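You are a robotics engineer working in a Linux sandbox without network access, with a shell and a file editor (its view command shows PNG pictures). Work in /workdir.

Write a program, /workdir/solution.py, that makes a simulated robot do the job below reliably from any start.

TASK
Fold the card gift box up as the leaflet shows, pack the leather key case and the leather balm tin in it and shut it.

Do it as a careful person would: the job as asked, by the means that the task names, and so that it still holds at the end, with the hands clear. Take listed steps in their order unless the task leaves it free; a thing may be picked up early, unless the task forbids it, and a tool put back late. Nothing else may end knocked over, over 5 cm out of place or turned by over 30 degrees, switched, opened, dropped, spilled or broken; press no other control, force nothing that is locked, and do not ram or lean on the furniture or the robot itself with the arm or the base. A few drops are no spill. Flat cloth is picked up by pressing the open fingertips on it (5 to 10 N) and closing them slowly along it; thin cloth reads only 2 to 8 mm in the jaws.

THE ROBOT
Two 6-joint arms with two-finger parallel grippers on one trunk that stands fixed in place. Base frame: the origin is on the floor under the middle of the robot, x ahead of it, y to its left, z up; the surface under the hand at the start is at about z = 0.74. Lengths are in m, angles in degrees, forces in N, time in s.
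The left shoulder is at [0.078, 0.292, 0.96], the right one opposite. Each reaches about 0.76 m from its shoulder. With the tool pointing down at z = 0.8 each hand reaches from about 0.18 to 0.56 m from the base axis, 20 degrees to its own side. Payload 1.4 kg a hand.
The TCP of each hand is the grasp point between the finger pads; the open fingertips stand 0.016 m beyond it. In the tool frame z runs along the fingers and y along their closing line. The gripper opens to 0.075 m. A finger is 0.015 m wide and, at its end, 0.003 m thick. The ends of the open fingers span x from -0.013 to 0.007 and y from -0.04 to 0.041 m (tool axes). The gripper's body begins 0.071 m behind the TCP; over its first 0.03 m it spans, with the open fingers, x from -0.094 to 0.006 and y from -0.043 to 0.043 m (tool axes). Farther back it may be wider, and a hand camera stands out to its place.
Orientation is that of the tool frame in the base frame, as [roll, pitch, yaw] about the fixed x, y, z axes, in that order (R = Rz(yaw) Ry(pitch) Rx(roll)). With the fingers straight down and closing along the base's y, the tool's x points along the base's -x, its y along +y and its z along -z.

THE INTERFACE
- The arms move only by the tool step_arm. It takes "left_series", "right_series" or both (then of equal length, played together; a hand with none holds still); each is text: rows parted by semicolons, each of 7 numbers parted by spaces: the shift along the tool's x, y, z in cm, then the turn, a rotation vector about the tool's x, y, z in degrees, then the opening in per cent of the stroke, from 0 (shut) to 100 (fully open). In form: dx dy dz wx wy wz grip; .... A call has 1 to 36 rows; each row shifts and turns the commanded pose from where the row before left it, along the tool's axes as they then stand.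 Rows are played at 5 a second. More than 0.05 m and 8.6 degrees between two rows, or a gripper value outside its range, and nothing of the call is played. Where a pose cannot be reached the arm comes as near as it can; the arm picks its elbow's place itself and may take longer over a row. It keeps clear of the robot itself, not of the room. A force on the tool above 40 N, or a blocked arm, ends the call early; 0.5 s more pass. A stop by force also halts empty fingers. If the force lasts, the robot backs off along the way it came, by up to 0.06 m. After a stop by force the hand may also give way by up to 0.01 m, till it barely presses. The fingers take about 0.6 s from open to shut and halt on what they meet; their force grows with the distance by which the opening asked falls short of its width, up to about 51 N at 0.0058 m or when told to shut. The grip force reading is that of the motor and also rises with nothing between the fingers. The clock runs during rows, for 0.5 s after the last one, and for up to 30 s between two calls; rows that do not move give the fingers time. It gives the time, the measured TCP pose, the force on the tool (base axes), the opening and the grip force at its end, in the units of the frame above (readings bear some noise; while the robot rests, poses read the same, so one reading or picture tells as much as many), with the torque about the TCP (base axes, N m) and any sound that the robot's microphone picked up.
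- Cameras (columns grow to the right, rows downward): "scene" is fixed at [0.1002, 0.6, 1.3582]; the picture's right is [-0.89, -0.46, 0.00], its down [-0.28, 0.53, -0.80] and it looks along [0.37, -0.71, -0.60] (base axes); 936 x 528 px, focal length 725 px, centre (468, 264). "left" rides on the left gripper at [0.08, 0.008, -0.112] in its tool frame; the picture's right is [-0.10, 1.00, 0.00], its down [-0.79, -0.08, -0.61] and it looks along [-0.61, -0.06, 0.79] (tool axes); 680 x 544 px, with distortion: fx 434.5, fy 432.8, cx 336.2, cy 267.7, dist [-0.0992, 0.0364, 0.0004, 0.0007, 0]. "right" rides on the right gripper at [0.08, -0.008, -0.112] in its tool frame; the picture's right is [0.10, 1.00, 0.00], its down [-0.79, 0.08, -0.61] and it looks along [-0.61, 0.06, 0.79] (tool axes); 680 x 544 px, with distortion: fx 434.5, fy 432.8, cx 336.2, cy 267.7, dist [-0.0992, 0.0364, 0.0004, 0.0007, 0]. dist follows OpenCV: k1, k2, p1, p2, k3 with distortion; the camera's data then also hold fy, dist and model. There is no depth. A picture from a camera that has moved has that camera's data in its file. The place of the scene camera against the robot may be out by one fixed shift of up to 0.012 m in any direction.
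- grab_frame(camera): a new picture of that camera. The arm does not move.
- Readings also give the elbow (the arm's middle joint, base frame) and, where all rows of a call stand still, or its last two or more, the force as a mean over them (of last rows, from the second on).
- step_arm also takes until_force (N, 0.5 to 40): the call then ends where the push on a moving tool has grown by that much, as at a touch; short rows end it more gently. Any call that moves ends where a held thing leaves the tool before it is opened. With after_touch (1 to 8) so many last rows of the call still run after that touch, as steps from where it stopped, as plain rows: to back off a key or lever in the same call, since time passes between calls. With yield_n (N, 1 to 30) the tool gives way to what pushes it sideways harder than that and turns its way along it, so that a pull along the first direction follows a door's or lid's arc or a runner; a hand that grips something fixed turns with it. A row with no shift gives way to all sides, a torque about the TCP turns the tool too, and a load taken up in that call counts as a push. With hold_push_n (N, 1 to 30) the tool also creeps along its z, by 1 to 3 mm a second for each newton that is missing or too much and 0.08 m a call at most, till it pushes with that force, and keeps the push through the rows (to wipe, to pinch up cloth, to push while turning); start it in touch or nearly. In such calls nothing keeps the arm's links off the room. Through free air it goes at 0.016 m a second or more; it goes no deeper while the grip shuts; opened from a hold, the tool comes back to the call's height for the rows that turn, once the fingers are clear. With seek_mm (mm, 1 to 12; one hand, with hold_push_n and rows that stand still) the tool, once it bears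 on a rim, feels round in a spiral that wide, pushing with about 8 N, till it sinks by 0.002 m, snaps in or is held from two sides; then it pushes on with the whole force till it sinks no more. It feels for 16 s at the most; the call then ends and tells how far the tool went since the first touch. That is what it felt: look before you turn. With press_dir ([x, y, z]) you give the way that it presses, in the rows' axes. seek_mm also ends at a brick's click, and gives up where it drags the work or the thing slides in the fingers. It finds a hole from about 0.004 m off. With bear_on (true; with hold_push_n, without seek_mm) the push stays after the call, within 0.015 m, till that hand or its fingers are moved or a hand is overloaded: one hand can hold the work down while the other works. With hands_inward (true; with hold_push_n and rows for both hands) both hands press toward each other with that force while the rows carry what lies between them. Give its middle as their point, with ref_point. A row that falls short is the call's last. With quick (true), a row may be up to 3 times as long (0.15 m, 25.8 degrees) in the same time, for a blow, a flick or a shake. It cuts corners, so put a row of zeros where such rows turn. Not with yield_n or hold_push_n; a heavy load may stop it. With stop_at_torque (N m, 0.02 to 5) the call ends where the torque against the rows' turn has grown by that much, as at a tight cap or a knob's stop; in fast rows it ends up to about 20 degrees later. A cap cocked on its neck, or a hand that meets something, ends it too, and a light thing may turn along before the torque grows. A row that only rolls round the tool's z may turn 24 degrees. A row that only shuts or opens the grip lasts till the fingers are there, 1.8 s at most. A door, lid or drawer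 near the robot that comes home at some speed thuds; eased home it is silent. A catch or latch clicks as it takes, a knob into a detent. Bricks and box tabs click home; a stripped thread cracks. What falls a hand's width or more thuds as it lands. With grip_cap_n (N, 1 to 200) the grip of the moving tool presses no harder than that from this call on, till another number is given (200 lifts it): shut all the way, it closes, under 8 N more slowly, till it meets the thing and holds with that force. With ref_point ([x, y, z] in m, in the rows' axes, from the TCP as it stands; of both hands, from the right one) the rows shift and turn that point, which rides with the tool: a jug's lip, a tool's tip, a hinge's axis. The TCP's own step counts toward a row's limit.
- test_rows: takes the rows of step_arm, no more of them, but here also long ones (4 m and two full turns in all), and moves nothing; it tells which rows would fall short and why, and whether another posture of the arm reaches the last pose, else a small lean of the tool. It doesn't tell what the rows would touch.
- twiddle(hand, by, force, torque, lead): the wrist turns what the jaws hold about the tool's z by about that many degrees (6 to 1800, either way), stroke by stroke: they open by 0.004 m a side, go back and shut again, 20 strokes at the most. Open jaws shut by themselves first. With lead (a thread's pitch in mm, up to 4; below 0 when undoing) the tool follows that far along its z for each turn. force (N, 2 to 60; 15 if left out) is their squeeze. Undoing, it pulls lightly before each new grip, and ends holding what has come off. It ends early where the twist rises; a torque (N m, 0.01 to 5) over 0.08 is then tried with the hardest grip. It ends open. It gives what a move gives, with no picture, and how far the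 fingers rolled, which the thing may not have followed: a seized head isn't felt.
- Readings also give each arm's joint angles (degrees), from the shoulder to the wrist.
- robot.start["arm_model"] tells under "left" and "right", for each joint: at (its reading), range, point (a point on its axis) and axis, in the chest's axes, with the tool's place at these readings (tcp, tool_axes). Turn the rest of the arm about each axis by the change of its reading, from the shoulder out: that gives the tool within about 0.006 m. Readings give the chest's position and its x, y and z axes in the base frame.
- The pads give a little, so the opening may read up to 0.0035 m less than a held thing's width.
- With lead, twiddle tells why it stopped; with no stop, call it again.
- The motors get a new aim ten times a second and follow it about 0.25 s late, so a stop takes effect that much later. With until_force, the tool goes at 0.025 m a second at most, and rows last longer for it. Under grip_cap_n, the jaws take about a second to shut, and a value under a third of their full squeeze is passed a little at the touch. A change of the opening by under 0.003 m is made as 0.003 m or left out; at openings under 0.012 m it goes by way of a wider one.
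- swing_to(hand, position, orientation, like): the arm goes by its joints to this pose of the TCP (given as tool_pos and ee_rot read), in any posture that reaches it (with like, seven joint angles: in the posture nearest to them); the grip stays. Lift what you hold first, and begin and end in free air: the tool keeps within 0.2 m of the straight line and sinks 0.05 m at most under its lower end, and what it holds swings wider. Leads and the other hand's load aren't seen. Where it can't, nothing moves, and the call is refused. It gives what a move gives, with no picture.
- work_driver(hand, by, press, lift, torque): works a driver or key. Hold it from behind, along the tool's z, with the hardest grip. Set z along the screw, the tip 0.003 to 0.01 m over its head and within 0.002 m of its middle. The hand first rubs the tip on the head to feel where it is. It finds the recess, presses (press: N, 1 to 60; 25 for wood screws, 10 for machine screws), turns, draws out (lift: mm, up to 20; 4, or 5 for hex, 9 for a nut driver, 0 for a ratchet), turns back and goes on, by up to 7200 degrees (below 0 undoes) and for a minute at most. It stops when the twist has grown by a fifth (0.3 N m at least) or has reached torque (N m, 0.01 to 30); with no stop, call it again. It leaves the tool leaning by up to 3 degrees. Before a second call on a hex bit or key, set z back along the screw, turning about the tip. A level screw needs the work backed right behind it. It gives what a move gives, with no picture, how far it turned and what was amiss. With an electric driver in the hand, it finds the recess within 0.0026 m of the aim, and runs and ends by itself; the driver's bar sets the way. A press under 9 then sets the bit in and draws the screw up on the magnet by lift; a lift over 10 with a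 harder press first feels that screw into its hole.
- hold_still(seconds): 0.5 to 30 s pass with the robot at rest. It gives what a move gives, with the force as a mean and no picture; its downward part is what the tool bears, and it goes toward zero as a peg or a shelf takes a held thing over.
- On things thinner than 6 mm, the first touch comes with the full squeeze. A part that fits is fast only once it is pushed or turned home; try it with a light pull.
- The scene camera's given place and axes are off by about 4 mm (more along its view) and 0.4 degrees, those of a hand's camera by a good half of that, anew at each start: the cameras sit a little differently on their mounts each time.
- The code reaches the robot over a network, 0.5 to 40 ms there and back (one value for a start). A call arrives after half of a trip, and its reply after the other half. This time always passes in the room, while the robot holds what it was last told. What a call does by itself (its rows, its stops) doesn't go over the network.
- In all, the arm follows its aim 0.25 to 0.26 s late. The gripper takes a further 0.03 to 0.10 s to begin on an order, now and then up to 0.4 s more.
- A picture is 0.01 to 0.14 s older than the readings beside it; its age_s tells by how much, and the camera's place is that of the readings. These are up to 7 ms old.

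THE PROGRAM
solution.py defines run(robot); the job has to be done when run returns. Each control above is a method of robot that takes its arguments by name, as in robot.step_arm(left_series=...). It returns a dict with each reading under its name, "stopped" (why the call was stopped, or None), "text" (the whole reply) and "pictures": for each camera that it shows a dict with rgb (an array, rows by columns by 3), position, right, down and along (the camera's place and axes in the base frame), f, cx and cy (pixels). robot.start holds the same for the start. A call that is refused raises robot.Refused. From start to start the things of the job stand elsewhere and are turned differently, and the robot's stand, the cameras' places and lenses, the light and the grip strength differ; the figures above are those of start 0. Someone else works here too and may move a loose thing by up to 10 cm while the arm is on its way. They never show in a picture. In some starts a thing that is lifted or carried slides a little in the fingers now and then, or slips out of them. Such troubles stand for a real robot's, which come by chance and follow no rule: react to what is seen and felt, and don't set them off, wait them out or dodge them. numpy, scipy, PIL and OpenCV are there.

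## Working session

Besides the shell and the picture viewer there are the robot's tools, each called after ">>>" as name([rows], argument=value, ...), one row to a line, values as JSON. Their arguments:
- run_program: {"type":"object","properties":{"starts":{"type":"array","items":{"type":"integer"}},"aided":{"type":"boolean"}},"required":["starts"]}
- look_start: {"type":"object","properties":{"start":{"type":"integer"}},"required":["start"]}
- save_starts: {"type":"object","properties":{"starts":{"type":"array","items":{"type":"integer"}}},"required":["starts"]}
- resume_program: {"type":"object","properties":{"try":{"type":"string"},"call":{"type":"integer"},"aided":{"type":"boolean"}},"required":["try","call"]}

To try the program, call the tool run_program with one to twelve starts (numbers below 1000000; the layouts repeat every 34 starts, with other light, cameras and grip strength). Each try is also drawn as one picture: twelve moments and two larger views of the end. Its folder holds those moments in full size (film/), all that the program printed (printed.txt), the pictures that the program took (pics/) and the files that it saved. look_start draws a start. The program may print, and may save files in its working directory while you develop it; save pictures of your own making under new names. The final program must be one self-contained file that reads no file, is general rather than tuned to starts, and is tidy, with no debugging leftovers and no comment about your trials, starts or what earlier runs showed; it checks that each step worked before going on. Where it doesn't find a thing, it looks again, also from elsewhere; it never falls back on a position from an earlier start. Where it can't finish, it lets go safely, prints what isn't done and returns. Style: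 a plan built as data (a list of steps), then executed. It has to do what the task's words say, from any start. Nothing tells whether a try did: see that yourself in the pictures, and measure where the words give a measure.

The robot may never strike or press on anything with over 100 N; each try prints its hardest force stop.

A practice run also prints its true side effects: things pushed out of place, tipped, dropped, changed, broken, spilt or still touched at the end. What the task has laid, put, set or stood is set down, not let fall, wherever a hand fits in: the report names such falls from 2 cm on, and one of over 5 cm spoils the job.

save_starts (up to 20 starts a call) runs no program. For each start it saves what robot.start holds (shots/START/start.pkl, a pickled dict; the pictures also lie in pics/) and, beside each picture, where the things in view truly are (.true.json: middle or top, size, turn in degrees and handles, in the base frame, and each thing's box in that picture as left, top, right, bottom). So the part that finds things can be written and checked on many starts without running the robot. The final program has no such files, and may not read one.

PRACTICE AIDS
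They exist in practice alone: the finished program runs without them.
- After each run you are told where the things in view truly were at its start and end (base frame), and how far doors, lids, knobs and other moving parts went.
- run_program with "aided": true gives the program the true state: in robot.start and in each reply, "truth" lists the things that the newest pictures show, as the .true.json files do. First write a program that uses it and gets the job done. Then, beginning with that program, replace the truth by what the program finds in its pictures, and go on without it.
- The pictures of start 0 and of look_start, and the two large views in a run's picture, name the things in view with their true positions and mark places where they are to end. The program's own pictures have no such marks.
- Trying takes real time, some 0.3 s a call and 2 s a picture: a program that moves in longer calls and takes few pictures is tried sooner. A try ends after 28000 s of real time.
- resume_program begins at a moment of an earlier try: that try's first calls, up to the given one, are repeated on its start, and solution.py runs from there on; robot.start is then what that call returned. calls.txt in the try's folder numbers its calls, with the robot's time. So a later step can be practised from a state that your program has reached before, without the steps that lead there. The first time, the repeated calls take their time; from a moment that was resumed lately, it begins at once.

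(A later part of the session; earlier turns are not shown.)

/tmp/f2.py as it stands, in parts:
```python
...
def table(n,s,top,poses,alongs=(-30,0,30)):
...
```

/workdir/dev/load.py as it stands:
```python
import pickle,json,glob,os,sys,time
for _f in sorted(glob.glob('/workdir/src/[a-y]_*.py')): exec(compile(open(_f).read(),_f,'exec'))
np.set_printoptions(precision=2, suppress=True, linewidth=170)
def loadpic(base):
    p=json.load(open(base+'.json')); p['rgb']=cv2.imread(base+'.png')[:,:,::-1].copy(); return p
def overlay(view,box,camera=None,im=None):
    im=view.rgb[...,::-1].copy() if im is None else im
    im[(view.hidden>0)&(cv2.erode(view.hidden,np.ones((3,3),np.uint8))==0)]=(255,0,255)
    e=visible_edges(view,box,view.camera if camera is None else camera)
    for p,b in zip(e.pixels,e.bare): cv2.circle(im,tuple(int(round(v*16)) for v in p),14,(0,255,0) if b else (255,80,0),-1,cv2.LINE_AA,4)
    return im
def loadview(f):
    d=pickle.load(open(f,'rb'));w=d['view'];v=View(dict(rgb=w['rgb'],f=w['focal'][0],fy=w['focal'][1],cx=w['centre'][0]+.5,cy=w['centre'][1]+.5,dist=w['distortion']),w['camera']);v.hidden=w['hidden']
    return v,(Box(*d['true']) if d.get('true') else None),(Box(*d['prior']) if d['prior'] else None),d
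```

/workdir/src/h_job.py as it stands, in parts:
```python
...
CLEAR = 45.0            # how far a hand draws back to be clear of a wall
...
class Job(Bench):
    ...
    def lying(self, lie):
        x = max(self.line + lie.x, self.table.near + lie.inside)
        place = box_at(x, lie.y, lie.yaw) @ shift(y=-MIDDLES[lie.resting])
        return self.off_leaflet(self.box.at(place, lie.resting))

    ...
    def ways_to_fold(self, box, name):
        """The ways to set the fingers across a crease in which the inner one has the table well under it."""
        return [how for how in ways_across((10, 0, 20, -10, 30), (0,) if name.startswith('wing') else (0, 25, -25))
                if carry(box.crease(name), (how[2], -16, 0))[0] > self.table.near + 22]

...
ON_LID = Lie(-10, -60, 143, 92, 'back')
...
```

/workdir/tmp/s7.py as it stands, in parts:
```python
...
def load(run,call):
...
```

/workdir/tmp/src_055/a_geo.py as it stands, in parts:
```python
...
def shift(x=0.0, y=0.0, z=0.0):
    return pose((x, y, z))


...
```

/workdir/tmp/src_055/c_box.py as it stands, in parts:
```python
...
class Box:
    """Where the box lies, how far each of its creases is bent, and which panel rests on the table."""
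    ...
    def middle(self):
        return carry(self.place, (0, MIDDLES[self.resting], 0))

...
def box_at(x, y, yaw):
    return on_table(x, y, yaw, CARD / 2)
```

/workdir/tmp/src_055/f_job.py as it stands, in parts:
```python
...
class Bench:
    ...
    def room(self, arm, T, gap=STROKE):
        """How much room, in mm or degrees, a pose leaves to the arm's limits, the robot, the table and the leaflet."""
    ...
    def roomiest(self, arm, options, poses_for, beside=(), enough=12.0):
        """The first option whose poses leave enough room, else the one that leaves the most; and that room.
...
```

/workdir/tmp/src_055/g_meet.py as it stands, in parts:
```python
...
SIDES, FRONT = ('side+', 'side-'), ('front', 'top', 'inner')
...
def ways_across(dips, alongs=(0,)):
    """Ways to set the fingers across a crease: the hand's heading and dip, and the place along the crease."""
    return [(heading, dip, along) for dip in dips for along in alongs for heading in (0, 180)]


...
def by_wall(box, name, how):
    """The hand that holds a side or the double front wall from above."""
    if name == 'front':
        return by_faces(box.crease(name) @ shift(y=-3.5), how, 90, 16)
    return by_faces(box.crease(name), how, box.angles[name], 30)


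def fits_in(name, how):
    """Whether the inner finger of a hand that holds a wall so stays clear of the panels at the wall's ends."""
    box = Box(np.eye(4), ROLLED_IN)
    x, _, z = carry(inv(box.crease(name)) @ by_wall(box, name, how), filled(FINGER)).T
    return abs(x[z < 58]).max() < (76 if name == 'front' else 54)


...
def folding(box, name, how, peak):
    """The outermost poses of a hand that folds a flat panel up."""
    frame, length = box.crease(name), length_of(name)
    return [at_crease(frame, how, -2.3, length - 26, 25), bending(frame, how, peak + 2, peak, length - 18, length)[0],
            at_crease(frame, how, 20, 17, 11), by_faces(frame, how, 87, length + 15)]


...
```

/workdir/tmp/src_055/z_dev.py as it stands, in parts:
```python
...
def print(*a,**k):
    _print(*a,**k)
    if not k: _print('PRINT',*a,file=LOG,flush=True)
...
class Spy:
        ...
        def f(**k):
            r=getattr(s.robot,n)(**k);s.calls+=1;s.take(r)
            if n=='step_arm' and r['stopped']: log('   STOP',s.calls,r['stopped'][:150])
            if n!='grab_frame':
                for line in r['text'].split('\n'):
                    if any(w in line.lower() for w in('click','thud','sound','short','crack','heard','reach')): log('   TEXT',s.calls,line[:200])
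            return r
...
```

```bash
cd /workdir; cat src/b_arm.py; cat tmp/s7.py; cat dev/dry.sh
```

```text
# ---------------------------------------------------------------- the arms

SIGN = {'left': 1.0, 'right': -1.0}
UPPER_ARM, FOREARM, FOREARM_BEND, WRIST = 264.0, 252.2, 13.76, 73.9
TIP_BEYOND_TCP = 15.0
WRIST_IN_HAND = np.array([-43.9, 0.0, -166.4 - TIP_BEYOND_TCP])
LIMITS = np.array([[-148, 173], [-88, 118], [2, 175], [-88, 88], [2, 178], [-118, 118]], float)
STROKE = 75.0
SQUEEZE = 200           # the grip cap that sets no limit
LINK_MASSES = [(1, (0, 0, 132), 1.2), (2, (-50, 0, 120), 1.0), (3, (0, 0, 60), 0.45),
               (4, (0, 0, 20), 0.4), (5, (0, 0, 80), 0.6)]
STIFFNESS = np.array([80, 80, 80, 15, 10, 10.0])            # of the joints' servos, N m / rad
MOST_GIVE = 21.0                                            # the turn by which the hand may trail its command
LAG = np.array([0.25, 0.5, 0.35, 0.24, 0.26, 0.24])         # by which friction holds a joint back
SAG = np.array([0, 0.048, 0.025, 0.71, 0, 0])               # unread bend under gravity, degrees / N m
SLACK = np.array([-0.14, -0.02, -0.01, -0.025, -0.04, -0.04])
FLAW_SPREAD = np.array([1, 1, 1, 4, 1, 4, .5, .5, .5, .25, .25, .25, 15, 15, 4])

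Aim = namedtuple('Aim', 'pose gap push')


def shoulder(side):
    return np.array([60.0, 300.0 * SIGN[side], 960.0])


def link_poses(side, q):
    s = SIGN[side]
    steps = [pose(shoulder(side)) @ turn(Z, -s * q[0]),
             shift(20) @ turn(Y, q[1]),
             shift(z=UPPER_ARM) @ turn(Y, q[2]),
             shift(-FOREARM * sin(FOREARM_BEND), 0, FOREARM * cos(FOREARM_BEND)) @ turn(Y, q[3]),
             shift(z=WRIST) @ turn(X, -s * (q[4] - 90)),
             turn(Z, -s * q[5]),
             pose(-WRIST_IN_HAND)]
    links = steps[:1]
    for step in steps[1:]:
        links.append(links[-1] @ step)
    return links


def solve_joints(side, T):
    """The joint angles for a pose of the hand, and the reach that is left over."""
    s = SIGN[side]
    w = carry(T, WRIST_IN_HAND) - shoulder(side)
    azimuth = bearing(w[0], w[1])
    R = (turn(Z, -azimuth) @ T)[:3, :3]
    pitch = bearing(R[2, 2], R[0, 2]) % 360
    lean = np.degrees(np.arcsin(np.clip(-R[1, 2], -1, 1)))
    out, up = np.hypot(w[0], w[1]) - 20 - WRIST * sin(pitch), w[2] - WRIST * cos(pitch)
    span = np.hypot(out, up)
    bend = np.degrees(np.arccos(np.clip((span**2 - UPPER_ARM**2 - FOREARM**2) / (2 * UPPER_ARM * FOREARM), -1, 1)))
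    lift = bearing(up, out) - bearing(UPPER_ARM + FOREARM * cos(bend), FOREARM * sin(bend))
    elbow = bend + FOREARM_BEND
    q = np.array([-s * azimuth, lift, elbow, pitch - lift - elbow, 90 - s * lean, -s * bearing(R[1, 1], R[1, 0])])
    return q, UPPER_ARM + FOREARM - 4 - span


def sag(side, q):
    links = link_poses(side, q)
    torque = [sum(0.00981 * mass * (carry(links[k], middle) - links[j][:3, 3]) @ links[0][:3, 0]
                  for k, middle, mass in LINK_MASSES if k >= j) for j in range(6)]
    return SAG * torque


def lens_mount(side):
    s = SIGN[side]
    right, along = np.array([-0.0971 * s, 0.9953, 0.0011]), np.array([-0.6099, -0.0594 * s, 0.7902])
    u, _, v = np.linalg.svd(np.array([right, np.cross(along, right), along]).T)
    return pose([79.0, 7.9 * s, -112.2 - TIP_BEYOND_TCP], u @ v)


def rows_needed(side, start, end):
    """How many rows a step of the hand takes. Near the table the joints go slowly, since they lag unevenly."""
    length, angle = apart(start @ shift(z=-TIP_BEYOND_TCP), end @ shift(z=-TIP_BEYOND_TCP))
    swing = np.abs(solve_joints(side, end)[0] - solve_joints(side, start)[0])[1:4].max()
    return int(np.ceil(max(length / 47, angle / 8.3, swing / np.interp(end[2, 3] - TABLE, (110, 170), (4, 8)), 1)))


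def read_pose(reply, side):
    roll, pitch, yaw = reply[side + '_ee_rot']
    return (pose(np.array(reply[side + '_tool_pos']) * 1000) @ turn(Z, yaw) @ turn(Y, pitch) @ turn(X, roll)
            @ shift(z=TIP_BEYOND_TCP))


class Arm:
    """One arm: what it reads, what it was told, and how it differs from its readings.

    flaws holds the offsets of the six joints, the fingertips, the camera's turn and the shoulder.
    """

    def __init__(self, side, reply):
        self.side = side
        self.flaws, self.lens = np.zeros(15), np.zeros(3)
        self.q = solve_joints(side, read_pose(reply, side))[0]
        self.slack, self.trim = np.zeros(6), np.zeros(6)
        self.asked_gap = STROKE
        self.note(reply)
        self.told, self.adrift = self.read, False
        self.stay()

    def note(self, reply):
        self.joints = reply[self.side + '_joint angles']
        self.read = read_pose(reply, self.side)
        q = solve_joints(self.side, self.read)[0]
        self.slack = np.clip(self.slack + (q - self.q) / 0.3, -1, 1)
        self.q = q
        self.force = np.array(reply.get(self.side + '_mean force', reply[self.side + '_ft_force']))
        self.gap = reply[self.side + '_finger_gap'] * 1000
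        self.squeeze = reply[self.side + '_grip_force']

    def stay(self):
        """Takes the place where the arm has stopped for its aim."""
        self.goal, self.lead = self.q, np.zeros(6)
        self.aim = Aim(self.pose_at(self.q), self.asked_gap, np.zeros(6))

    def pose_at(self, q, bend=None, flaws=None):
        flaws = self.flaws if flaws is None else flaws
        bend = sag(self.side, q) if bend is None else bend
        return pose(flaws[12:]) @ link_poses(self.side, q + flaws[:6] + bend)[-1] @ pose(flaws[6:9] + 1.6 * X)

    @property
    def bend(self):
        return sag(self.side, self.q) + SLACK * self.slack

    @property
    def pose(self):
        return self.pose_at(self.q, self.bend)

    @property
    def lack(self):
        return apart(self.pose, self.aim.pose)[0]

    def mount(self, flaws=None):
        flaws = self.flaws if flaws is None else flaws
        return pose(self.lens) @ lens_mount(self.side) @ twist(np.r_[0, 0, 0, flaws[9:12]])

    def joints_for(self, T):
        """The readings at which the hand truly has this pose, and the margin to the joints' limits and to full stretch."""
        q, reach = solve_joints(self.side, pose(-self.flaws[12:]) @ T @ pose(-self.flaws[6:9] - 1.6 * X))
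        q = q - self.flaws[:6] - sag(self.side, q)
        return q, min(0.4 * reach, (q - LIMITS[:, 0]).min(), (LIMITS[:, 1] - q).min())

    def tell(self, aim):
        """The pose to command, so that the soft joints reach the aim and exert its push."""
        q = self.joints_for(aim.pose)[0]
        self.lead = np.clip(self.lead + (q - self.goal) / 0.1, -1, 1)
        self.trim = self.trim * np.exp(-np.abs(q - self.goal).max() / 25)
        self.goal, self.aim, self.asked_gap = q, aim, aim.gap
        links, s = link_poses(self.side, q), SIGN[self.side]
        axes = [-s * links[0][:3, 2], links[1][:3, 1], links[2][:3, 1], links[3][:3, 1],
                -s * links[4][:3, 0], -s * links[5][:3, 2]]
        torque = np.array([axis @ (np.cross(links[6][:3, 3] - link[:3, 3], aim.push[:3]) + aim.push[3:])
                           for axis, link in zip(axes, links)]) / 1000
        give = np.degrees(torque / STIFFNESS)
        give *= MOST_GIVE / max(np.hypot(give[1:4].sum(), give[4]), MOST_GIVE)
        told = q + LAG * self.lead + self.trim + give
        self.told = link_poses(self.side, np.clip(told, LIMITS[:, 0] + 0.5, LIMITS[:, 1] - 0.5))[-1]
        return self.told


class Way:
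    """The aims that one hand is to go through, one to a row, built leg by leg."""

    def __init__(self, arm):
        self.arm, self.aims, self.last = arm, [], arm.aim

    def add(self, T=None, gap=None, push=None):
        """push is a force in the base frame, with or without a torque (N mm) about the fingertips."""
        push = self.last.push if push is None else np.r_[push, 0, 0, 0][:6]
        self.last = Aim(self.last.pose if T is None else T, self.last.gap if gap is None else gap, push)
        self.aims.append(self.last)
        return self

    def to(self, T=None, gap=None, push=None, step=30.0, swivel=7.0, rows=1):
        """Goes straight to a pose, while the push changes evenly."""
        start, T = self.last, self.last.pose if T is None else T
        push = start.push if push is None else np.r_[push, 0, 0, 0][:6]
        length, angle = apart(start.pose, T)
        rows = int(np.ceil(max(length / step, angle / swivel, rows)))
        for share in np.arange(1, rows + 1) / rows:
            self.add(blend(start.pose, T, share), gap, start.push + (push - start.push) * share)
        return self

    def by(self, offset, **how):
        return self.to(pose(offset) @ self.last.pose, **how)

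    def swing(self, T, gap=None, step=38.0):
        """Goes to a pose by the joints."""
        start, end = self.arm.joints_for(self.last.pose)[0], self.arm.joints_for(T)[0]
        length, angle = apart(self.last.pose, T)
        rows = int(np.ceil(max(np.abs(end - start).max() / 7, length / step, angle / 7.5, 1)))
        for share in np.arange(1, rows) / rows:
            self.add(self.arm.pose_at(start + (end - start) * share), gap, (0, 0, 0))
        return self.add(T, gap, (0, 0, 0))

    def wait(self, rows, gap=None):
        return self.to(gap=gap, rows=rows)


class Rig:
    """The robot with its two arms."""

    def __init__(self, robot):
        self.robot = robot
        self.arms = {side: Arm(side, robot.start) for side in SIGN}
        self.left, self.right = self.arms['left'], self.arms['right']
        self.heard = ''

    def note(self, reply):
        self.heard += reply['text']
        for arm in self.arms.values():
            arm.note(reply)

    def play(self, *ways, carrying=False, **options):
        """Plays the ways together. Unless they are carrying, it goes on where the fingers lose touch with the card."""
        ways = {way.arm.side: way for way in ways}
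        at = {side: arm.told for side, arm in self.arms.items()}
        stops = []
        for i in range(max(len(way.aims) for way in ways.values())):
            for way in ways.values():
                if i < len(way.aims):
                    way.arm.tell(way.aims[i])
            stops.append({side: (arm.told, arm.asked_gap) for side, arm in self.arms.items()})
        moving = list(ways)
        for _ in range(8):
            stopped, done = self.send(at, stops, moving, options)
            for arm in self.arms.values():
                arm.adrift |= bool(stopped)
            if carrying or 'held thing' not in (stopped or ''):
                break
            at, moving = {side: arm.read for side, arm in self.arms.items()}, list(SIGN)
            stops = [stops[done]] * 2 + stops[done:]
        if stopped:
            for side, arm in self.arms.items():
                told, arm.asked_gap = stops[done][side]
                arm.told = told if stopped == 'out of reach' else arm.read
                arm.stay()
            raise Failure('the robot stopped early (%s)' % stopped)

    def send(self, at, stops, sides, options):
        """Sends the rows from one commanded pose through the stops. Returns why and at which stop it ended early."""
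        rows, owners = {side: [] for side in sides}, []
        for i, stop in enumerate(stops):
            parts = max(rows_needed(side, at[side], stop[side][0]) for side in sides)
            for side in sides:
                poses = [blend(at[side], stop[side][0], k / parts) @ shift(z=-TIP_BEYOND_TCP) for k in range(parts + 1)]
                for A, B in zip(poses, poses[1:]):
                    row = np.r_[untwist(inv(A) @ B) * [.1, .1, .1, 1, 1, 1], np.clip(stop[side][1] / STROKE * 100, 0, 100)]
                    rows[side].append(' '.join('%.4f' % v for v in row))
            owners += [i] * parts
            at = {side: stop[side][0] for side in sides}
        cuts = np.linspace(0, len(owners), int(np.ceil(len(owners) / 36)) + 1).astype(int)
        for first, last in zip(cuts, cuts[1:]):
            reply = self.robot.step_arm(**{side + '_series': '; '.join(rows[side][first:last]) for side in sides}, **options)
            self.note(reply)
            stopped = reply['stopped'] or ('out of reach' if 'out of reach' in reply['text'] else None)
            if stopped:
                row = re.search(r'row (\d+)', stopped)
                return stopped, owners[min(first + int(row[1]), last) - 1 if row else last - 1]
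        return None, len(stops)

    def settle(self, *arms, within=1.0):
        """In free air: takes up what the hands still lack of their aims."""
        for _ in range(3):
            off = [arm for arm in arms if arm.lack > within]
            if not off:
                break
            for arm in off:
                if arm.lack > 18:
                    raise Failure('something is in the way of the %s hand' % arm.side)
                lack = arm.goal - arm.q
                back = (lack * arm.lead < 0) & (np.abs(lack) > 0.08)
                arm.lead = np.where(back, np.sign(lack), arm.lead)
                arm.trim = arm.trim + np.clip(lack, -1.5, 1.5) * np.where(back, 0.5, 0.9)
            self.play(*[Way(arm).wait(2) for arm in off])

    def realign(self, arm):
        """In free air: sets the commanded pose anew, which since a stop is known only roughly."""
        if arm.adrift:
            T = arm.told @ shift(z=-TIP_BEYOND_TCP)
            orientation = [bearing(T[2, 2], T[2, 1]), bearing(np.hypot(T[0, 0], T[1, 0]), -T[2, 0]), yaw_of(T)]
            self.note(self.robot.swing_to(hand=arm.side, position=(T[:3, 3] / 1000).tolist(),
                                          orientation=[float(angle) for angle in orientation], like=list(arm.joints)))
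            arm.adrift = False

    def rest(self, seconds):
        self.note(self.robot.hold_still(seconds=seconds))

    def picture(self, camera):
        return self.robot.grab_frame(camera=camera)['pictures'][camera]


exec(open('dev/load.py').read())
def load(run,call):
    d=pickle.load(open('runs/%s/state_%d.pkl'%(run,call),'rb'));j=Job.__new__(Job);j.rig=Rig.__new__(Rig);j.rig.arms={}
    for s,a in d['arms'].items():
        arm=Arm.__new__(Arm);arm.__dict__.update(a,aim=Aim(*a['aim']));j.rig.arms[s]=arm
    j.left,j.right=j.rig.arms['left'],j.rig.arms['right']
    for k,v in d['job'].items():
        if isinstance(v,tuple) and len(v) and isinstance(v[0],str): v=Box(*v[1:]) if v[0]=='BOX' else Table(*v[1:]) if v[0]=='TABLE' else v
        setattr(j,k,v)
    return j
if __name__=='__main__':
    j=load('053_start7',66);print(j.handiest_side(j.box,149)[1:],j.line,j.left.flaws,j.right.flaws)
    x,y=j.box.place[:2,3];line=max(j.line,j.table.near+92)
    for dx in(30,0,-30,-60):
        row=[]
        for to in range(-265,126,65):
            b=j.off_leaflet(j.box.at(pose([line+dx-x,to-y,0])@j.box.place));a,n,r=j.handiest_side(b,149);row.append('%.0f,%.0f %s%s %.0f'%(*b.place[:2,3],a.side[0],n[-1],r))
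        print(' | '.join(row))
#!/bin/bash
cd /workdir; L=${@:-$(seq 0 33)}; echo $L | tr ' ' '\n' | xargs -P2 -I{} sh -c 'python3 dev/fake.py {} > /tmp/fake_{}.txt 2>&1'
for i in $L; do grep -v 'settle:' /tmp/fake_$i.txt | tail -n +2 | sed -E "s/!! [0-9]+ /!! /; s/, [0-9]+, [0-9]+\)/)/g; s/^ +//; s/$/ @$i/"; done | python3 -c "
import sys,collections,re
D=collections.OrderedDict()
for l in sys.stdin:
    t,n=l.strip().rsplit('@',1);m=re.search(r'\((-?\d+)(?=\)|, .(left|right))|room (-?\d+)',t);v=m and(m[1] or m[3])
    k=t if not m else t[:m.start()]+t[m.end():];D.setdefault(k,[]).append(n+(':'+v if v else ''))
for k,v in D.items(): print(k[:130],' '.join(v[:12]),'...%d'%len(v) if len(v)>12 else '')"
```

```bash
cd /workdir; cat src/z_dev.py | head -130; grep -n "^ *11[6-9] \|^ *7[3-8] " runs/055_start65/log.txt | cut -c1-420
```

```text
# ================================================================ development only
import pickle, sys, os, time, traceback
np.set_printoptions(precision=1, suppress=True, linewidth=200)
LOG=open('log.txt','w')
def log(*a): print(*a,file=LOG,flush=True)
_print=print
def print(*a,**k):
    _print(*a,**k)
    if not k: _print('PRINT',*a,file=LOG,flush=True)
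TRUE={'front':'front wall','top':'wall top','inner':'inner wall','back':'back wall','lid':'lid','flap':'lid flap'}
for _k,_w in(('+','right'),('-','left')): TRUE.update({'side'+_k:_w+' side','front ear'+_k:_w+' front ear','back ear'+_k:_w+' back ear','wing'+_k:_w+' lid wing'})
SHORT={n:(''.join(w[0] for w in n.split())+n[-1] if ' ' in n else n[0]+n[-1] if n[-1] in '+-' else n[:2]) for n in TRUE}
class Spy:
    def __init__(s,robot):
        s.robot=robot;s.calls=0;s.truth={};s.fresh={};s.start=robot.start;s.Refused=robot.Refused;s.t=0;s.take(robot.start);s.gauge=np.eye(4);s.shown={}
    def take(s,r):
        if 'truth' in r:
            s.fresh={t['name'].replace('card gift box ',''):t for t in r['truth']};s.truth.update(s.fresh)
        s.t=r.get('t',s.t)
    def __getattr__(s,n):
        def f(**k):
            r=getattr(s.robot,n)(**k);s.calls+=1;s.take(r)
            if n=='step_arm' and r['stopped']: log('   STOP',s.calls,r['stopped'][:150])
            if n!='grab_frame':
                for line in r['text'].split('\n'):
                    if any(w in line.lower() for w in('click','thud','sound','short','crack','heard','reach')): log('   TEXT',s.calls,line[:200])
            return r
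        return f
def true_box(spy):
    T=spy.truth;b=T['card gift box'];A={n:T[t]['now'] for n,t in TRUE.items() if t in T}
    if b['tilt']>25 and A.get('back',0)>20 and 'lid' in T and T['lid']['pivot'][2]<.748:
        N=[n for n in('back','lid','flap','wing+','wing-') if TRUE[n] in spy.fresh] or['back','lid']
        P=np.array([T[TRUE[n]]['pivot'][:2] for n in N])*1000;Q=np.array([{'lid':(0,117.6),'wing+':(82,179.3),'wing-':(-82,179.3)}.get(n,PANELS[n].hinge) for n in N],float)
        ax=T[TRUE[N[0]]]['axis'];y0=bearing(*ax[:2])+{'wing+':90,'wing-':-90}.get(N[0],0);p,q=P-P.mean(0),Q-Q.mean(0)
        yaw=bearing((p*q).sum()+3000*cos(y0),(q[:,0]*p[:,1]-q[:,1]*p[:,0]).sum()+3000*sin(y0))
        return Box(spy.gauge@box_at(*(P.mean(0)-turn(Z,yaw)[:2,:2]@Q.mean(0)),yaw),A,'back')
    P=[np.array(b['centre'][:2])*1000];Q=[(0,0)]
    for n in('side+','side-','front','back'):
        t=spy.fresh.get(TRUE[n])
        if t and 'card gift box' in spy.fresh: P.append(np.array(t['pivot'][:2])*1000);Q.append(PANELS[n].hinge)
    P,Q=np.array(P),np.array(Q,float);p,q=P-P.mean(0),Q-Q.mean(0)
    yaw=bearing((p*q).sum()+3000*cos(b['yaw']),(q[:,0]*p[:,1]-q[:,1]*p[:,0]).sum()+3000*sin(b['yaw']))
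    c=P.mean(0)-turn(Z,yaw)[:2,:2]@Q.mean(0)
    return Box(spy.gauge@box_at(*c,yaw),A)
def true_thing(spy,n):
    t=spy.truth.get('leather '+n);return t and spy.gauge@pose(np.array(t['centre'])*1000)@turn(Z,t['yaw'])
def aided(spy): return 'card gift box' in spy.truth
def where(box): return '%.0f %.0f %.0f%s'%(*box.place[:2,3],yaw_of(box.place)%360,'B'*(box.resting=='back'))
def angs(box,names): return ' '.join('%s=%.0f'%(SHORT[n],box.angles[n]) for n in names)
def v3(v): return '[%s]'%' '.join('%.0f'%x for x in np.round(v)+0)
def caller():
    f=sys._getframe(2);return '%s:%d'%(f.f_code.co_name,f.f_lineno-f.f_code.co_firstlineno)
def note(tag,*arms):
    spy=JOB.rig.robot
    if not aided(spy) and JOB.box is None: return
    t=true_box(spy) if aided(spy) else JOB.box;B=inv(t.place);b=spy.truth.get('card gift box',{})
    ch=[n for n,a in t.angles.items() if abs(a-spy.shown.get(n,0))>1.5];spy.shown.update({n:t.angles[n] for n in ch})
    log(' ',spy.calls,tag,*['%s%s a%s F%s g%.1f/%.0f'%(a.side[0].upper(),v3(carry(B,a.pose[:3,3])),v3(B[:3,:3]@(a.aim.pose-a.pose)[:3,3]),v3(B[:3,:3]@a.force),a.gap,a.squeeze) for a in arms],'|',where(t),angs(t,ch),'tilt%s'%b['tilt'] if b.get('tilt') else '')
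_play=Rig.play
def _logged(self,*ways,**o):
    c=caller()
    try: return _play(self,*ways,**o)
    finally:
        if c.split(':')[0] not in('park','hover','settle','overview','survey'): note(c,*[w.arm for w in ways])
Rig.play=_logged
_find_thing=find_thing
def find_thing(view,name,table,height=0.0):
    s,P=_find_thing(view,name,table,height);spy=JOB.rig.robot;T=true_thing(spy,name)
    if caller().startswith('find'): log(' ',spy.calls,'find',name,'%.2f'%s,v3(P[:2,3]),'%.0f'%yaw_of(P),*([] if T is None else['err',v3((P-T)[:2,3]),'%.0f'%(wrap(2*(yaw_of(P)-yaw_of(T)))/2*(name[0]=='k')),'z%.0f'%T[2,3]]))
    return s,P
_track=track_box
def track_box(view,sil,box,spread,creases):
    fit=_track(view,sil,box,spread,creases);spy=JOB.rig.robot;b=fit;extra=[]
    if aided(spy):
        t=true_box(spy);m=(0,190*(t.resting=='back'),0);extra=['| err',v3(carry(inv(t.place)@b.place,m)[:2]-m[:2]),'%.1f'%wrap(yaw_of(b.place)-yaw_of(t.place)),angs(t,creases),'m%.3f'%sil.misfit(t),'B'*(t.resting=='back')]
    log(' ',spy.calls,'look',view.stance.arm.side[0].upper(),'m%.3f s%.0f'%(sil.misfit(b),sil.score(b)),where(b),angs(b,creases),*extra)
    return fit
class Dev(Job):
    def view(self,arm):
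        v=Job.view(self,arm);spy=self.rig.robot
        os.makedirs('views',exist_ok=True);t=true_box(spy) if aided(spy) else None
        pickle.dump(dict(view={k:x for k,x in v.__dict__.items() if k not in('light','stance','pale','redness')},true=t and(t.place,t.angles,t.resting),prior=(self.box.place,dict(self.box.angles),self.box.resting) if self.box else None,table=self.table and tuple(self.table),things=dict(self.things)),open('views/%03d.pkl'%spy.calls,'wb'))
        return v
    def calibrate(self,sights,overview):
        miss=Job.calibrate(self,sights,overview);spy=self.rig.robot;extra=[]
        if aided(spy):
            spy.gauge=np.eye(4);spy.gauge=self.box.place@inv(true_box(spy).place);extra=['gauge',v3((self.box.place-inv(spy.gauge)@self.box.place)[:2,3]),'%.1f'%yaw_of(spy.gauge)]
        log(' ',spy.calls,'calibrated',len(sights),'miss %.2f'%miss,where(self.box),'table',v3([*self.table[:2],*self.table.leaflet[:2,3],yaw_of(self.table.leaflet)]),'line %.0f'%self.line,*extra,'lens',self.left.lens,self.right.lens)
        return miss
    def choose(self,arm,options,poses_for,beside=(),enough=12.0):
        o,r=self.roomiest(arm,options,poses_for,beside,enough);c=caller()
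        if not c.startswith('hover') or r<12: log('   chose',c,arm.side[0].upper(),re.sub(r'np.\w+\(|(\.\d+\)?)','',str(o)).replace('\n','')[:40],'room %.0f'%r)
        if r<0: raise Failure('the %s hand cannot reach there'%arm.side)
        return o
    def carry_out(self,step):
        save(step.what);return Job.carry_out(self,step)
def plain(o):
    if isinstance(o,Box): return('BOX',o.place,o.angles,o.resting)
    if isinstance(o,Table): return('TABLE',*o)
    return o
def save(tag):
    spy=JOB.rig.robot
    d=dict(arms={s:dict(a.__dict__,aim=tuple(a.aim)) for s,a in JOB.rig.arms.items()},job={k:plain(v) for k,v in JOB.__dict__.items() if k not in('rig','left','right')},calls=spy.calls,truth=spy.truth,gauge=spy.gauge,what=tag)
    pickle.dump(d,open('state_%d.pkl'%spy.calls,'wb'));log('STEP',tag,'call',spy.calls,'t=%.0f'%spy.t,time.strftime('%H:%M:%S'))
def begin(robot,run_dir=None,call=None):
    global JOB
    spy=Spy(robot);JOB=Dev(spy);JOB.first=0
    if run_dir:
        d=pickle.load(open('/workdir/runs/%s/state_%d.pkl'%(run_dir,call),'rb'))
        for s,a in d['arms'].items(): JOB.rig.arms[s].__dict__.update(a,aim=Aim(*a['aim']))
        for k,v in d['job'].items():
            if k in('left','right'): continue
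            if isinstance(v,tuple) and len(v) and isinstance(v[0],str): v=Box(*v[1:]) if v[0]=='BOX' else Table(*v[1:]) if v[0]=='TABLE' else v
            setattr(JOB,k,v)
        spy.calls=d['calls'];spy.truth=d['truth']|spy.truth;spy.gauge=d.get('gauge',np.eye(4))
        JOB.first=next((i for i,s in enumerate(PLAN) if s.what==d.get('what')),0)
    return JOB
def go(j,last=99):
    for step in PLAN[j.first:last]:
        if not j.carry_out(step): log('GAVE UP',step.what);return
    save('end' if last>=len(PLAN) else PLAN[last].what)
    if last>=len(PLAN): j.withdraw();log('DONE',*([angs(true_box(j.rig.robot),TRUE)] if aided(j.rig.robot) else[]))
def run(robot):
    try: experiment(robot)
    except Exception: log(traceback.format_exc())
27:  73 look R m0.000 s8425 453 -192 177  | err [0 1] 0.0  m0.000 
29:  74 drag:7 R[6 6 2] a[20 3 0] F[-6 -1 10] g74.7/0 | 442 -193 177  
30:  75 drag:10 R[9 7 1] a[20 3 0] F[-6 -1 9] g74.9/0 | 426 -195 178  
31:  76 drag:12 R[7 7 32] a[2 -1 -1] F[5 1 -2] g74.9/0 | 426 -195 178  
32:  78 look R m0.000 s7499 426 -196 178  | err [0 1] 0.1  m0.000 
58:  116 look R m0.003 s5036 420 -198 179 s-=90 | err [0 2] -0.1 s-=87 m0.000 
60:  117 take_wall:2 R[-88 4 27] a[-1 -1 3] F[2 1 1] g1.9/58 | 419 -195 179  
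61:  118 carry_box:7 R[-87 3 29] a[-5 -5 1] F[3 9 2] g1.9/58 | 407 -29 138 s+=2 fe+=-135 s-=100 tilt13
62:  119 let_go:1 R[-107 -7 77] a[-1 3 -2] F[-6 -14 0] g45.0/0 | 389 -30 144 fe+=-35 s-=84 tilt6
```

```bash
cd /workdir; for r in 050_start26 055_start58 055_start60 053_start6 050_start10 050_start24 050_start31 055_start40 053_start25 053_start33 053_start4 055_start38 050_start27 055_start61; do echo "== $r $(grep calibrated runs/$r/log.txt | tail -1 | sed 's/.*miss [0-9.]* \(.*\) gauge.*/\1/')"; python3 dev/brief.py $r "fold one side" "turn the front" | grep "drag:12\|chose grip\|carry_box\|overbend:15\|PRINT" | cut -c1-130 | sed 's/R\[.*|/|/; s/L\[.*|/|/' | tr '\n' ';' | sed 's/chose grip:1//g; s/overbend:15/ob/g; s/carry_box:7/carry/g; s/ [fb]e[+-]=-[0-9]*//g'; echo; done
cat > tmp/s8.py <<'E'
exec(open('tmp/s7.py').read().split("if __name__")[0])
j=load('055_start65',116)
j.table=j.table._replace(near=100)
for name in SIDES:
  for yaw in (137,):
    print(name,yaw)
    for x in (400,420,440,460,480,500,520):
        row=[]
        for y in (-130,-80,-30,20):
            b=Box(box_at(x,y,yaw));how,r=j.roomiest(j.right,j.ways_to_fold(b,name),lambda how:folding(b,name,how,149),enough=25);row.append('%4d %s %3.0f'%(y,how,r))
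        print(x,' | '.join(row))
E
python3 tmp/s8.py
```

```text
== 050_start26 462 -197 348 table [320 496 712 -176 -6] line 400
  R (0, 10, 25) room 20;  R (0, 10, 25) room 22;  R (0, 10, 25) room 20; 90 carry | 423 -49 21 ; 96 carry | 411 -25 137 s+=90 tilt2;  R (0, 10, 0) room 29;  R (0, 10, 0) room 29;  R (0, 10, 0) room 29;
== 055_start58 500 -183 204 table [324 440 724 -264 -10] line 400
 73 drag:12 | 432 -196 206 ;  R (180, 30, 25) room 18;  R (180, 30, 25) room 18;  R (180, 30, 25) room 14; 102 ob | 439 -193 206 s-=88 ; 106 carry | 409 -66 206 ; 112 carry | 414 -23 168 ; 118 carry | 411 -34 138 ;  R (180, 20, 0) room 25;  R (180, 20, 0) room 25;  R (180, 20, 0) room 25; 143 ob | 416 -33 137 s+=86 ;
== 055_start60 464 -194 348 table [324 500 712 -180 -6] line 400
  R (180, 0, 25) room 18;  R (180, 0, 25) room 19;  R (0, 30, 0) room 17;  R (0, 30, -25) room 18;  R (180, 0, 25) room 18; 113 ob | 465 -194 348 s+=87 ; 117 carry | 421 -47 17 s+=89 ; 123 carry | 419 -23 137 s+=91 tilt1;  R (0, 10, 0) room 29;  R (0, 10, 0) room 29;  R (0, 10, 0) room 29; 149 ob | 422 -22 137 s-=86 ;
== 053_start6 494 -202 211 table [324 448 748 -252 8] line 400
 70 drag:12 | 454 -201 212 ;  R (0, 10, -25) room 21;  R (0, 10, -25) room 21;  R (0, 10, -25) room 16; 96 ob | 459 -200 212 s-=86 ; 100 carry | 418 -33 137 ;  R (180, 10, 0) room 29;  R (180, 10, 0) room 29;  R (180, 10, 0) room 29; 123 ob | 419 -37 137 s+=86 ;
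== 050_start10 484 30 182 table [328 640 740 -60 -12] line 400
 74 drag:12 | 431 59 185 ;  L (180, 10, -25) room 19;  L (180, 10, -25) room 20;  L (180, 10, -25) room 19; 103 carry | 430 19 162 ; 109 carry | 422 -28 137 tilt1;  R (180, 20, 0) room 25;  R (180, 10, -25) room 24;  R (180, 10, -25) room 24;
== 050_start24 501 -183 204 table [328 440 724 -264 -10] line 400
 86 drag:12 | 437 -200 206 ;  R (0, 10, 0) room 22;  R (0, 10, 0) room 22;  R (0, 10, 0) room 26;  R (0, 10, 0) room 24; 127 carry | 426 -31 137 tilt1;  R (180, 10, 0) room 19;  R (180, 10, -25) room 29;  R (180, 10, -25) room 29;
== 050_start31 533 -175 172 table [328 440 764 -160 -14] line 400
 69 drag:12 | 453 -193 177 ;  R (0, 10, 25) room 13;  R (0, 10, 25) room 13;  R (180, 0, 0) room 16; 98 carry | 421 -32 137 s-=88 ;  R (180, 10, 0) room 26;  R (180, 10, 0) room 24;  R (180, 10, 0) room 24;
== 055_start40 497 -202 211 table [328 448 752 -256 8] line 400
 72 drag:12 | 439 -199 213 ;  R (0, 10, 0) room 18;  R (0, 10, -25) room 22;  R (0, 10, 0) room 20;  R (0, 10, 0) room 21; 111 ob | 432 -203 215 s-=87 ; 117 carry | 419 -18 167 s-=89 ; 123 carry | 421 -31 137 ;  R (180, 20, 0) room 25;  R (180, 20, 0) room 25;  R (180, 20, 0) room 25; 149 ob | 424 -32 136 s+=86 ;
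== 053_start25 493 -81 150 table [332 544 752 -112 16] line 400
  R (0, 20, 25) room 22;  R (0, 20, 25) room 24;  R (0, 20, 25) room 25;  R (0, 20, 25) room 25; 124 ob | 491 -79 150 s-=85 ; 128 carry | 425 -32 137 ;  R (180, 10, 0) room 15;  R (180, 10, -25) room 28;  R (180, 10, -25) room 28; 151 ob | 425 -33 137 s+=86 ;
== 053_start33 503 -113 187 table [336 548 712 -12 10] line 400
 67 drag:12 | 436 -123 191 ; 72 drag:12 | 434 -129 191 ; 77 drag:12 | 434 -129 191 ; 82 drag:12 | 434 -129 191 ; 87 drag:12 | 434 -129 191 ;  R (180, -10, 0) room 11;  R (180, -10, 0) room 9;  R (180, -10, 0) room 8; 111 ob | 443 -127 191 s-=86 ; 115 carry | 428 -31 137 ;  R (180, 20, 0) room 25;  R (180, 20, 0) room 25;  R (180, 20, 0) room 25; 139 ob | 431 -31 137 s+=86 ;
== 053_start4 488 -187 176 table [336 492 728 -268 14] line 400
 70 drag:12 | 438 -197 177 ;  R (0, 10, 0) room 29;  R (0, 10, 0) room 29;  R (0, 10, 0) room 24; 92 ob | 445 -196 177 s-=86 ; 96 carry | 430 -33 137 ;  R (180, 20, 0) room 25;  R (180, 10, -25) room 24;  R (180, 10, -25) room 24; 119 ob | 434 -33 137 s+=85 ;
== 055_start38 488 -187 176 table [336 492 728 -260 14] line 400
 71 drag:12 | 442 -197 177 ;  R (180, 0, 25) room 19;  R (180, 0, 25) room 20;  R (180, 0, 25) room 20;  R (180, 0, 0) room 20; 110 ob | 440 -196 177 s-=87 ; 115 carry | 426 -34 137 ;  R (180, 20, 0) room 25;  R (180, 20, 0) room 25;  R (180, 20, 0) room 25; 137 ob | 430 -33 137 s+=86 ;
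== 050_start27 530 -67 163 table [384 600 804 -120 -10] line 400
 68 drag:12 | 462 -64 163 ;  R (0, 20, 25) room 23;  R (0, 20, 25) room 24;  R (0, 20, 25) room 22; 97 carry | 477 -30 137 ;  R (180, 20, 0) room 17;  R (180, 20, 0) room 13;  R (180, 20, -25) room 25;
== 055_start61 530 -67 163 table [384 600 804 -120 -10] line 400
 70 drag:12 | 459 -125 164 ;  R (0, 20, 25) room 18;  R (0, 20, 25) room 19;  R (0, 30, 0) room 18; 99 ob | 469 -123 163 s-=87 ; 103 carry | 478 -30 137 ;  R (180, 30, 0) room 18;  R (180, 20, -25) room 18;  R (180, 20, -25) room 18; 129 ob | 483 -29 137 s+=87 ;
side+ 137
400 -130 (180, 10, -25)  25 |  -80 (180, 10, 0)  29 |  -30 (180, 10, 0)  26 |   20 (180, 10, -25)  29
420 -130 (180, 20, 0)  25 |  -80 (180, 10, -25)  25 |  -30 (180, 10, -25)  26 |   20 (180, 20, 0)  25
440 -130 (180, 20, 0)  25 |  -80 (180, 20, 0)  25 |  -30 (180, 20, 0)  25 |   20 (180, 20, 0)  25
460 -130 (180, 20, -25)  25 |  -80 (180, 20, -25)  25 |  -30 (180, 20, -25)  25 |   20 (180, 20, -25)  25
480 -130 (180, 30, 0)  18 |  -80 (180, 20, -25)  18 |  -30 (180, 30, 0)  18 |   20 (180, 30, 0)  18
500 -130 (180, 30, 0)  18 |  -80 (180, 30, 0)  18 |  -30 (180, 30, 0)  18 |   20 (180, 30, 0)  18
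520 -130 (180, 30, -25)  18 |  -80 (180, 30, -25)  18 |  -30 (180, 30, -25)  18 |   20 (180, 30, -25)  18
side- 137
400 -130 (0, 10, 0)  29 |  -80 (0, 10, 0)  29 |  -30 (0, 10, 0)  29 |   20 (0, 10, 0)  26
420 -130 (0, 10, 0)  29 |  -80 (0, 10, 0)  29 |  -30 (0, 10, 0)  29 |   20 (0, 10, 25)  29
440 -130 (0, 10, 0)  29 |  -80 (0, 10, 0)  28 |  -30 (0, 10, 25)  29 |   20 (0, 20, 0)  25
460 -130 (0, 10, 25)  29 |  -80 (0, 10, 25)  29 |  -30 (0, 20, 0)  25 |   20 (0, 20, 25)  25
480 -130 (0, 20, 0)  25 |  -80 (0, 20, 0)  25 |  -30 (0, 20, 25)  25 |   20 (0, 20, 25)  22
500 -130 (0, 20, 25)  25 |  -80 (0, 20, 25)  25 |  -30 (0, 20, 25)  20 |   20 (0, 30, 0)  18
520 -130 (0, 20, 25)  18 |  -80 (0, 30, 0)  18 |  -30 (0, 30, 0)  18 |   20 (0, 30, 25)  18
```

```bash
cd /workdir; cat > tmp/s8.py <<'E'
exec(open('tmp/s7.py').read().split("if __name__")[0])
import glob
for run in ('055_start60','055_start38','055_start61','054_start18','054_start17'):
    calls=sorted(int(f.split('_')[-1][:-4]) for f in glob.glob('runs/%s/state_*.pkl'%run))
    c=[c for c in calls if pickle.load(open('runs/%s/state_%d.pkl'%(run,c),'rb'))['what']=='fold the near wing'][0]
    j=load(run,c);print(run,j.table.near)
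    for inside in (92,105,115,125):
        b=j.lying(ON_LID._replace(inside=inside));row=[]
        for arm,name,peak in ((j.right,'wing+',160),(j.right,'wing-',160),(j.left,'flap',104)):
            how,r=j.roomiest(arm,j.ways_to_fold(b,name),lambda how:folding(b,name,how,peak),enough=18);row.append('%s %s %3.0f'%(name,how,r))
        r=max(min(j.room(j.left,by_wall(b,'front',h)@shift(z=-k)) for k in (0,CLEAR)) for h in ways_across((0, 12, -12, 24), (0, 30, -30)) if fits_in('front',h))
        print('  ',inside,b.middle.round()[:2],' | '.join(row),'hold %.0f'%r)
E
python3 tmp/s8.py; for r in 055_start58 055_start60 053_start6 055_start40 053_start25 053_start33 053_start4 055_start38 055_start61; do echo "== $r"; python3 dev/brief.py $r "fold the near wing" "stand the box" | grep "prise:3[34]\|overbend:15\|stand_up:18\|PRINT" | sed 's/ *[0-9]* \([a-z_]*:[0-9]*\).*|/\1/' | sed 's/ [a-z+-]*=-*[0-9]*//g'| tr '\n' ';' ; echo; done
```

```text
055_start60 324.0
   92 [416. -60.] wing+ (180, 10, 0)  33 | wing- (0, 10, 0)  42 | flap (0, 10, 25)  21 hold 101
   105 [429. -60.] wing+ (180, 10, 0)  23 | wing- (0, 10, 0)  38 | flap (0, 20, 0)  31 hold 93
   115 [439. -60.] wing+ (180, 20, 0)  36 | wing- (0, 10, 0)  30 | flap (0, 20, 0)  27 hold 87
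   125 [449. -60.] wing+ (180, 20, 0)  36 | wing- (0, 10, 0)  23 | flap (0, 20, 0)  22 hold 81
055_start38 336.0
   92 [428. -60.] wing+ (180, 20, 0)  36 | wing- (0, 10, 0)  33 | flap (0, 20, 0)  29 hold 90
   105 [441. -60.] wing+ (180, 20, 0)  36 | wing- (0, 10, 0)  23 | flap (0, 20, 0)  23 hold 82
   115 [451. -60.] wing+ (180, 20, 0)  32 | wing- (0, 20, 0)  36 | flap (0, 20, 25)  37 hold 76
   125 [461. -60.] wing+ (180, 20, 0)  24 | wing- (0, 20, 0)  36 | flap (0, 20, 25)  32 hold 70
055_start61 384.0
   92 [476. -60.] wing+ (180, 30, 0)  26 | wing- (0, 20, 0)  25 | flap (0, 20, 25)  25 hold 60
   105 [489. -60.] wing+ (180, 30, 0)  26 | wing- (0, 30, 0)  26 | flap (0, 30, 0)  34 hold 52
   115 [499. -60.] wing+ (180, 30, 0)  26 | wing- (0, 30, 0)  26 | flap (0, 30, 0)  29 hold 45
   125 [509. -60.] wing+ (180, 30, 0)  22 | wing- (0, 30, 0)  26 | flap (0, 30, 0)  24 hold 39
054_start18 292.0
   92 [390. -60.] wing+ (180, 10, 0)  42 | wing- (0, 10, 0)  42 | flap (0, 10, 25)  29 hold 97
   105 [397. -60.] wing+ (180, 10, 0)  42 | wing- (0, 10, 0)  42 | flap (0, 10, 25)  26 hold 97
   115 [407. -60.] wing+ (180, 10, 0)  36 | wing- (0, 10, 0)  42 | flap (0, 10, 25)  21 hold 98
   125 [417. -60.] wing+ (180, 10, 0)  28 | wing- (0, 10, 0)  42 | flap (0, 20, 0)  33 hold 95
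054_start17 292.0
   92 [390. -60.] wing+ (180, 10, 0)  42 | wing- (0, 10, 0)  42 | flap (0, 10, 0)  19 hold 101
   105 [397. -60.] wing+ (180, 10, 0)  38 | wing- (0, 10, 0)  42 | flap (0, 10, 25)  35 hold 101
   115 [407. -60.] wing+ (180, 10, 0)  30 | wing- (0, 10, 0)  42 | flap (0, 10, 25)  30 hold 102
   125 [417. -60.] wing+ (180, 10, 0)  22 | wing- (0, 10, 0)  38 | flap (0, 10, 25)  26 hold 103
== 055_start58
prise:33 530 87 143B tilt41;prise:33 530 87 143B tilt41;prise:34 530 87 143B tilt41;stand_up:18 536 87 143B tilt40;overbend:15 533 85 143B tilt38;prise:33 535 84 143B tilt39;prise:33 535 83 143B tilt39;prise:34 535 84 143B tilt39;stand_up:18 536 85 142B tilt38;overbend:15 531 88 144B tilt38;prise:33 531 88 143B tilt38;prise:33 531 87 143B tilt38;prise:34 532 89 143B tilt38;stand_up:18 529 86 144B tilt38;overbend:15 532 87 143B tilt38;
== 055_start60
prise:33 532 87 143B tilt41;prise:33 532 87 143B tilt41;prise:34 532 87 143B tilt41;stand_up:18 534 89 143B tilt40;overbend:15 535 85 143B tilt40;prise:33 535 85 143B tilt40;prise:33 535 85 143B tilt40;prise:34 535 85 143B tilt39;stand_up:18 534 88 143B tilt38;overbend:15 533 88 143B tilt38;prise:33 533 88 143B tilt38;prise:33 533 88 143B tilt38;prise:34 533 88 143B tilt38;stand_up:18 538 92 143B tilt39;overbend:15 538 92 143B tilt39;
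== 053_start6
prise:33 529 86 143B tilt41;PRINT Trying to fold the near wing: the robot stopped early (stopped in row 10 (right hand): the force on the tool passed its limit at 40 N (the readings are fr;overbend:15 552 80 142B tilt39;prise:33 554 79 142B tilt39;overbend:15 552 83 142B tilt38;prise:33 552 83 142B tilt38;overbend:15 557 89 143B tilt38;
== 055_start40
prise:33 536 84 143B tilt41;prise:33 536 84 143B tilt41;prise:34 536 84 143B tilt41;stand_up:18 539 86 143B tilt39;overbend:15 540 80 142B tilt39;prise:33 540 80 142B tilt39;prise:33 540 80 142B tilt39;prise:34 540 80 142B tilt39;stand_up:18 538 84 142B tilt39;overbend:15 541 80 142B tilt38;prise:33 541 80 142B tilt38;prise:33 541 81 142B tilt38;prise:34 541 81 142B tilt38;stand_up:18 546 82 142B tilt39;overbend:15 547 83 142B tilt39;
== 053_start25
prise:33 537 84 143B tilt41;overbend:15 539 84 143B tilt38;prise:33 540 83 143B tilt39;overbend:15 541 85 143B tilt39;prise:33 540 84 143B tilt39;overbend:15 543 90 143B tilt39;
== 053_start33
prise:33 540 88 142B tilt41;overbend:15 542 90 142B tilt39;prise:33 544 89 142B tilt39;overbend:15 541 92 142B tilt38;prise:33 539 90 142B tilt38;overbend:15 543 92 142B tilt38;
== 053_start4
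prise:33 544 85 143B tilt41;overbend:15 547 82 143B tilt40;prise:33 548 82 142B tilt40;overbend:15 548 84 142B tilt39;prise:33 547 84 143B tilt39;overbend:15 550 88 143B tilt39;
== 055_start38
prise:33 543 82 143B tilt41;prise:33 543 82 143B tilt41;prise:34 543 82 143B tilt41;stand_up:18 552 78 143B tilt40;overbend:15 545 78 142B tilt39;prise:33 546 78 142B tilt39;prise:33 546 78 142B tilt39;prise:34 546 78 142B tilt39;stand_up:18 544 81 142B tilt39;overbend:15 539 81 143B tilt38;prise:33 539 81 143B tilt38;prise:33 539 81 143B tilt38;prise:34 539 81 143B tilt38;stand_up:18 542 83 143B tilt39;overbend:15 543 83 143B tilt39;
== 055_start61
prise:33 591 85 142B tilt41;prise:33 591 84 142B tilt41;prise:34 591 84 142B tilt41;stand_up:18 595 87 142B tilt40;overbend:15 593 84 142B tilt39;prise:33 595 82 142B tilt39;prise:33 597 81 142B tilt39;prise:34 596 82 141B tilt39;stand_up:18 598 85 141B tilt38;overbend:15 588 86 142B tilt38;prise:33 588 86 142B tilt38;prise:33 588 86 142B tilt38;prise:34 588 86 142B tilt38;stand_up:18 589 82 142B tilt38;overbend:15 592 85 142B tilt38;
```

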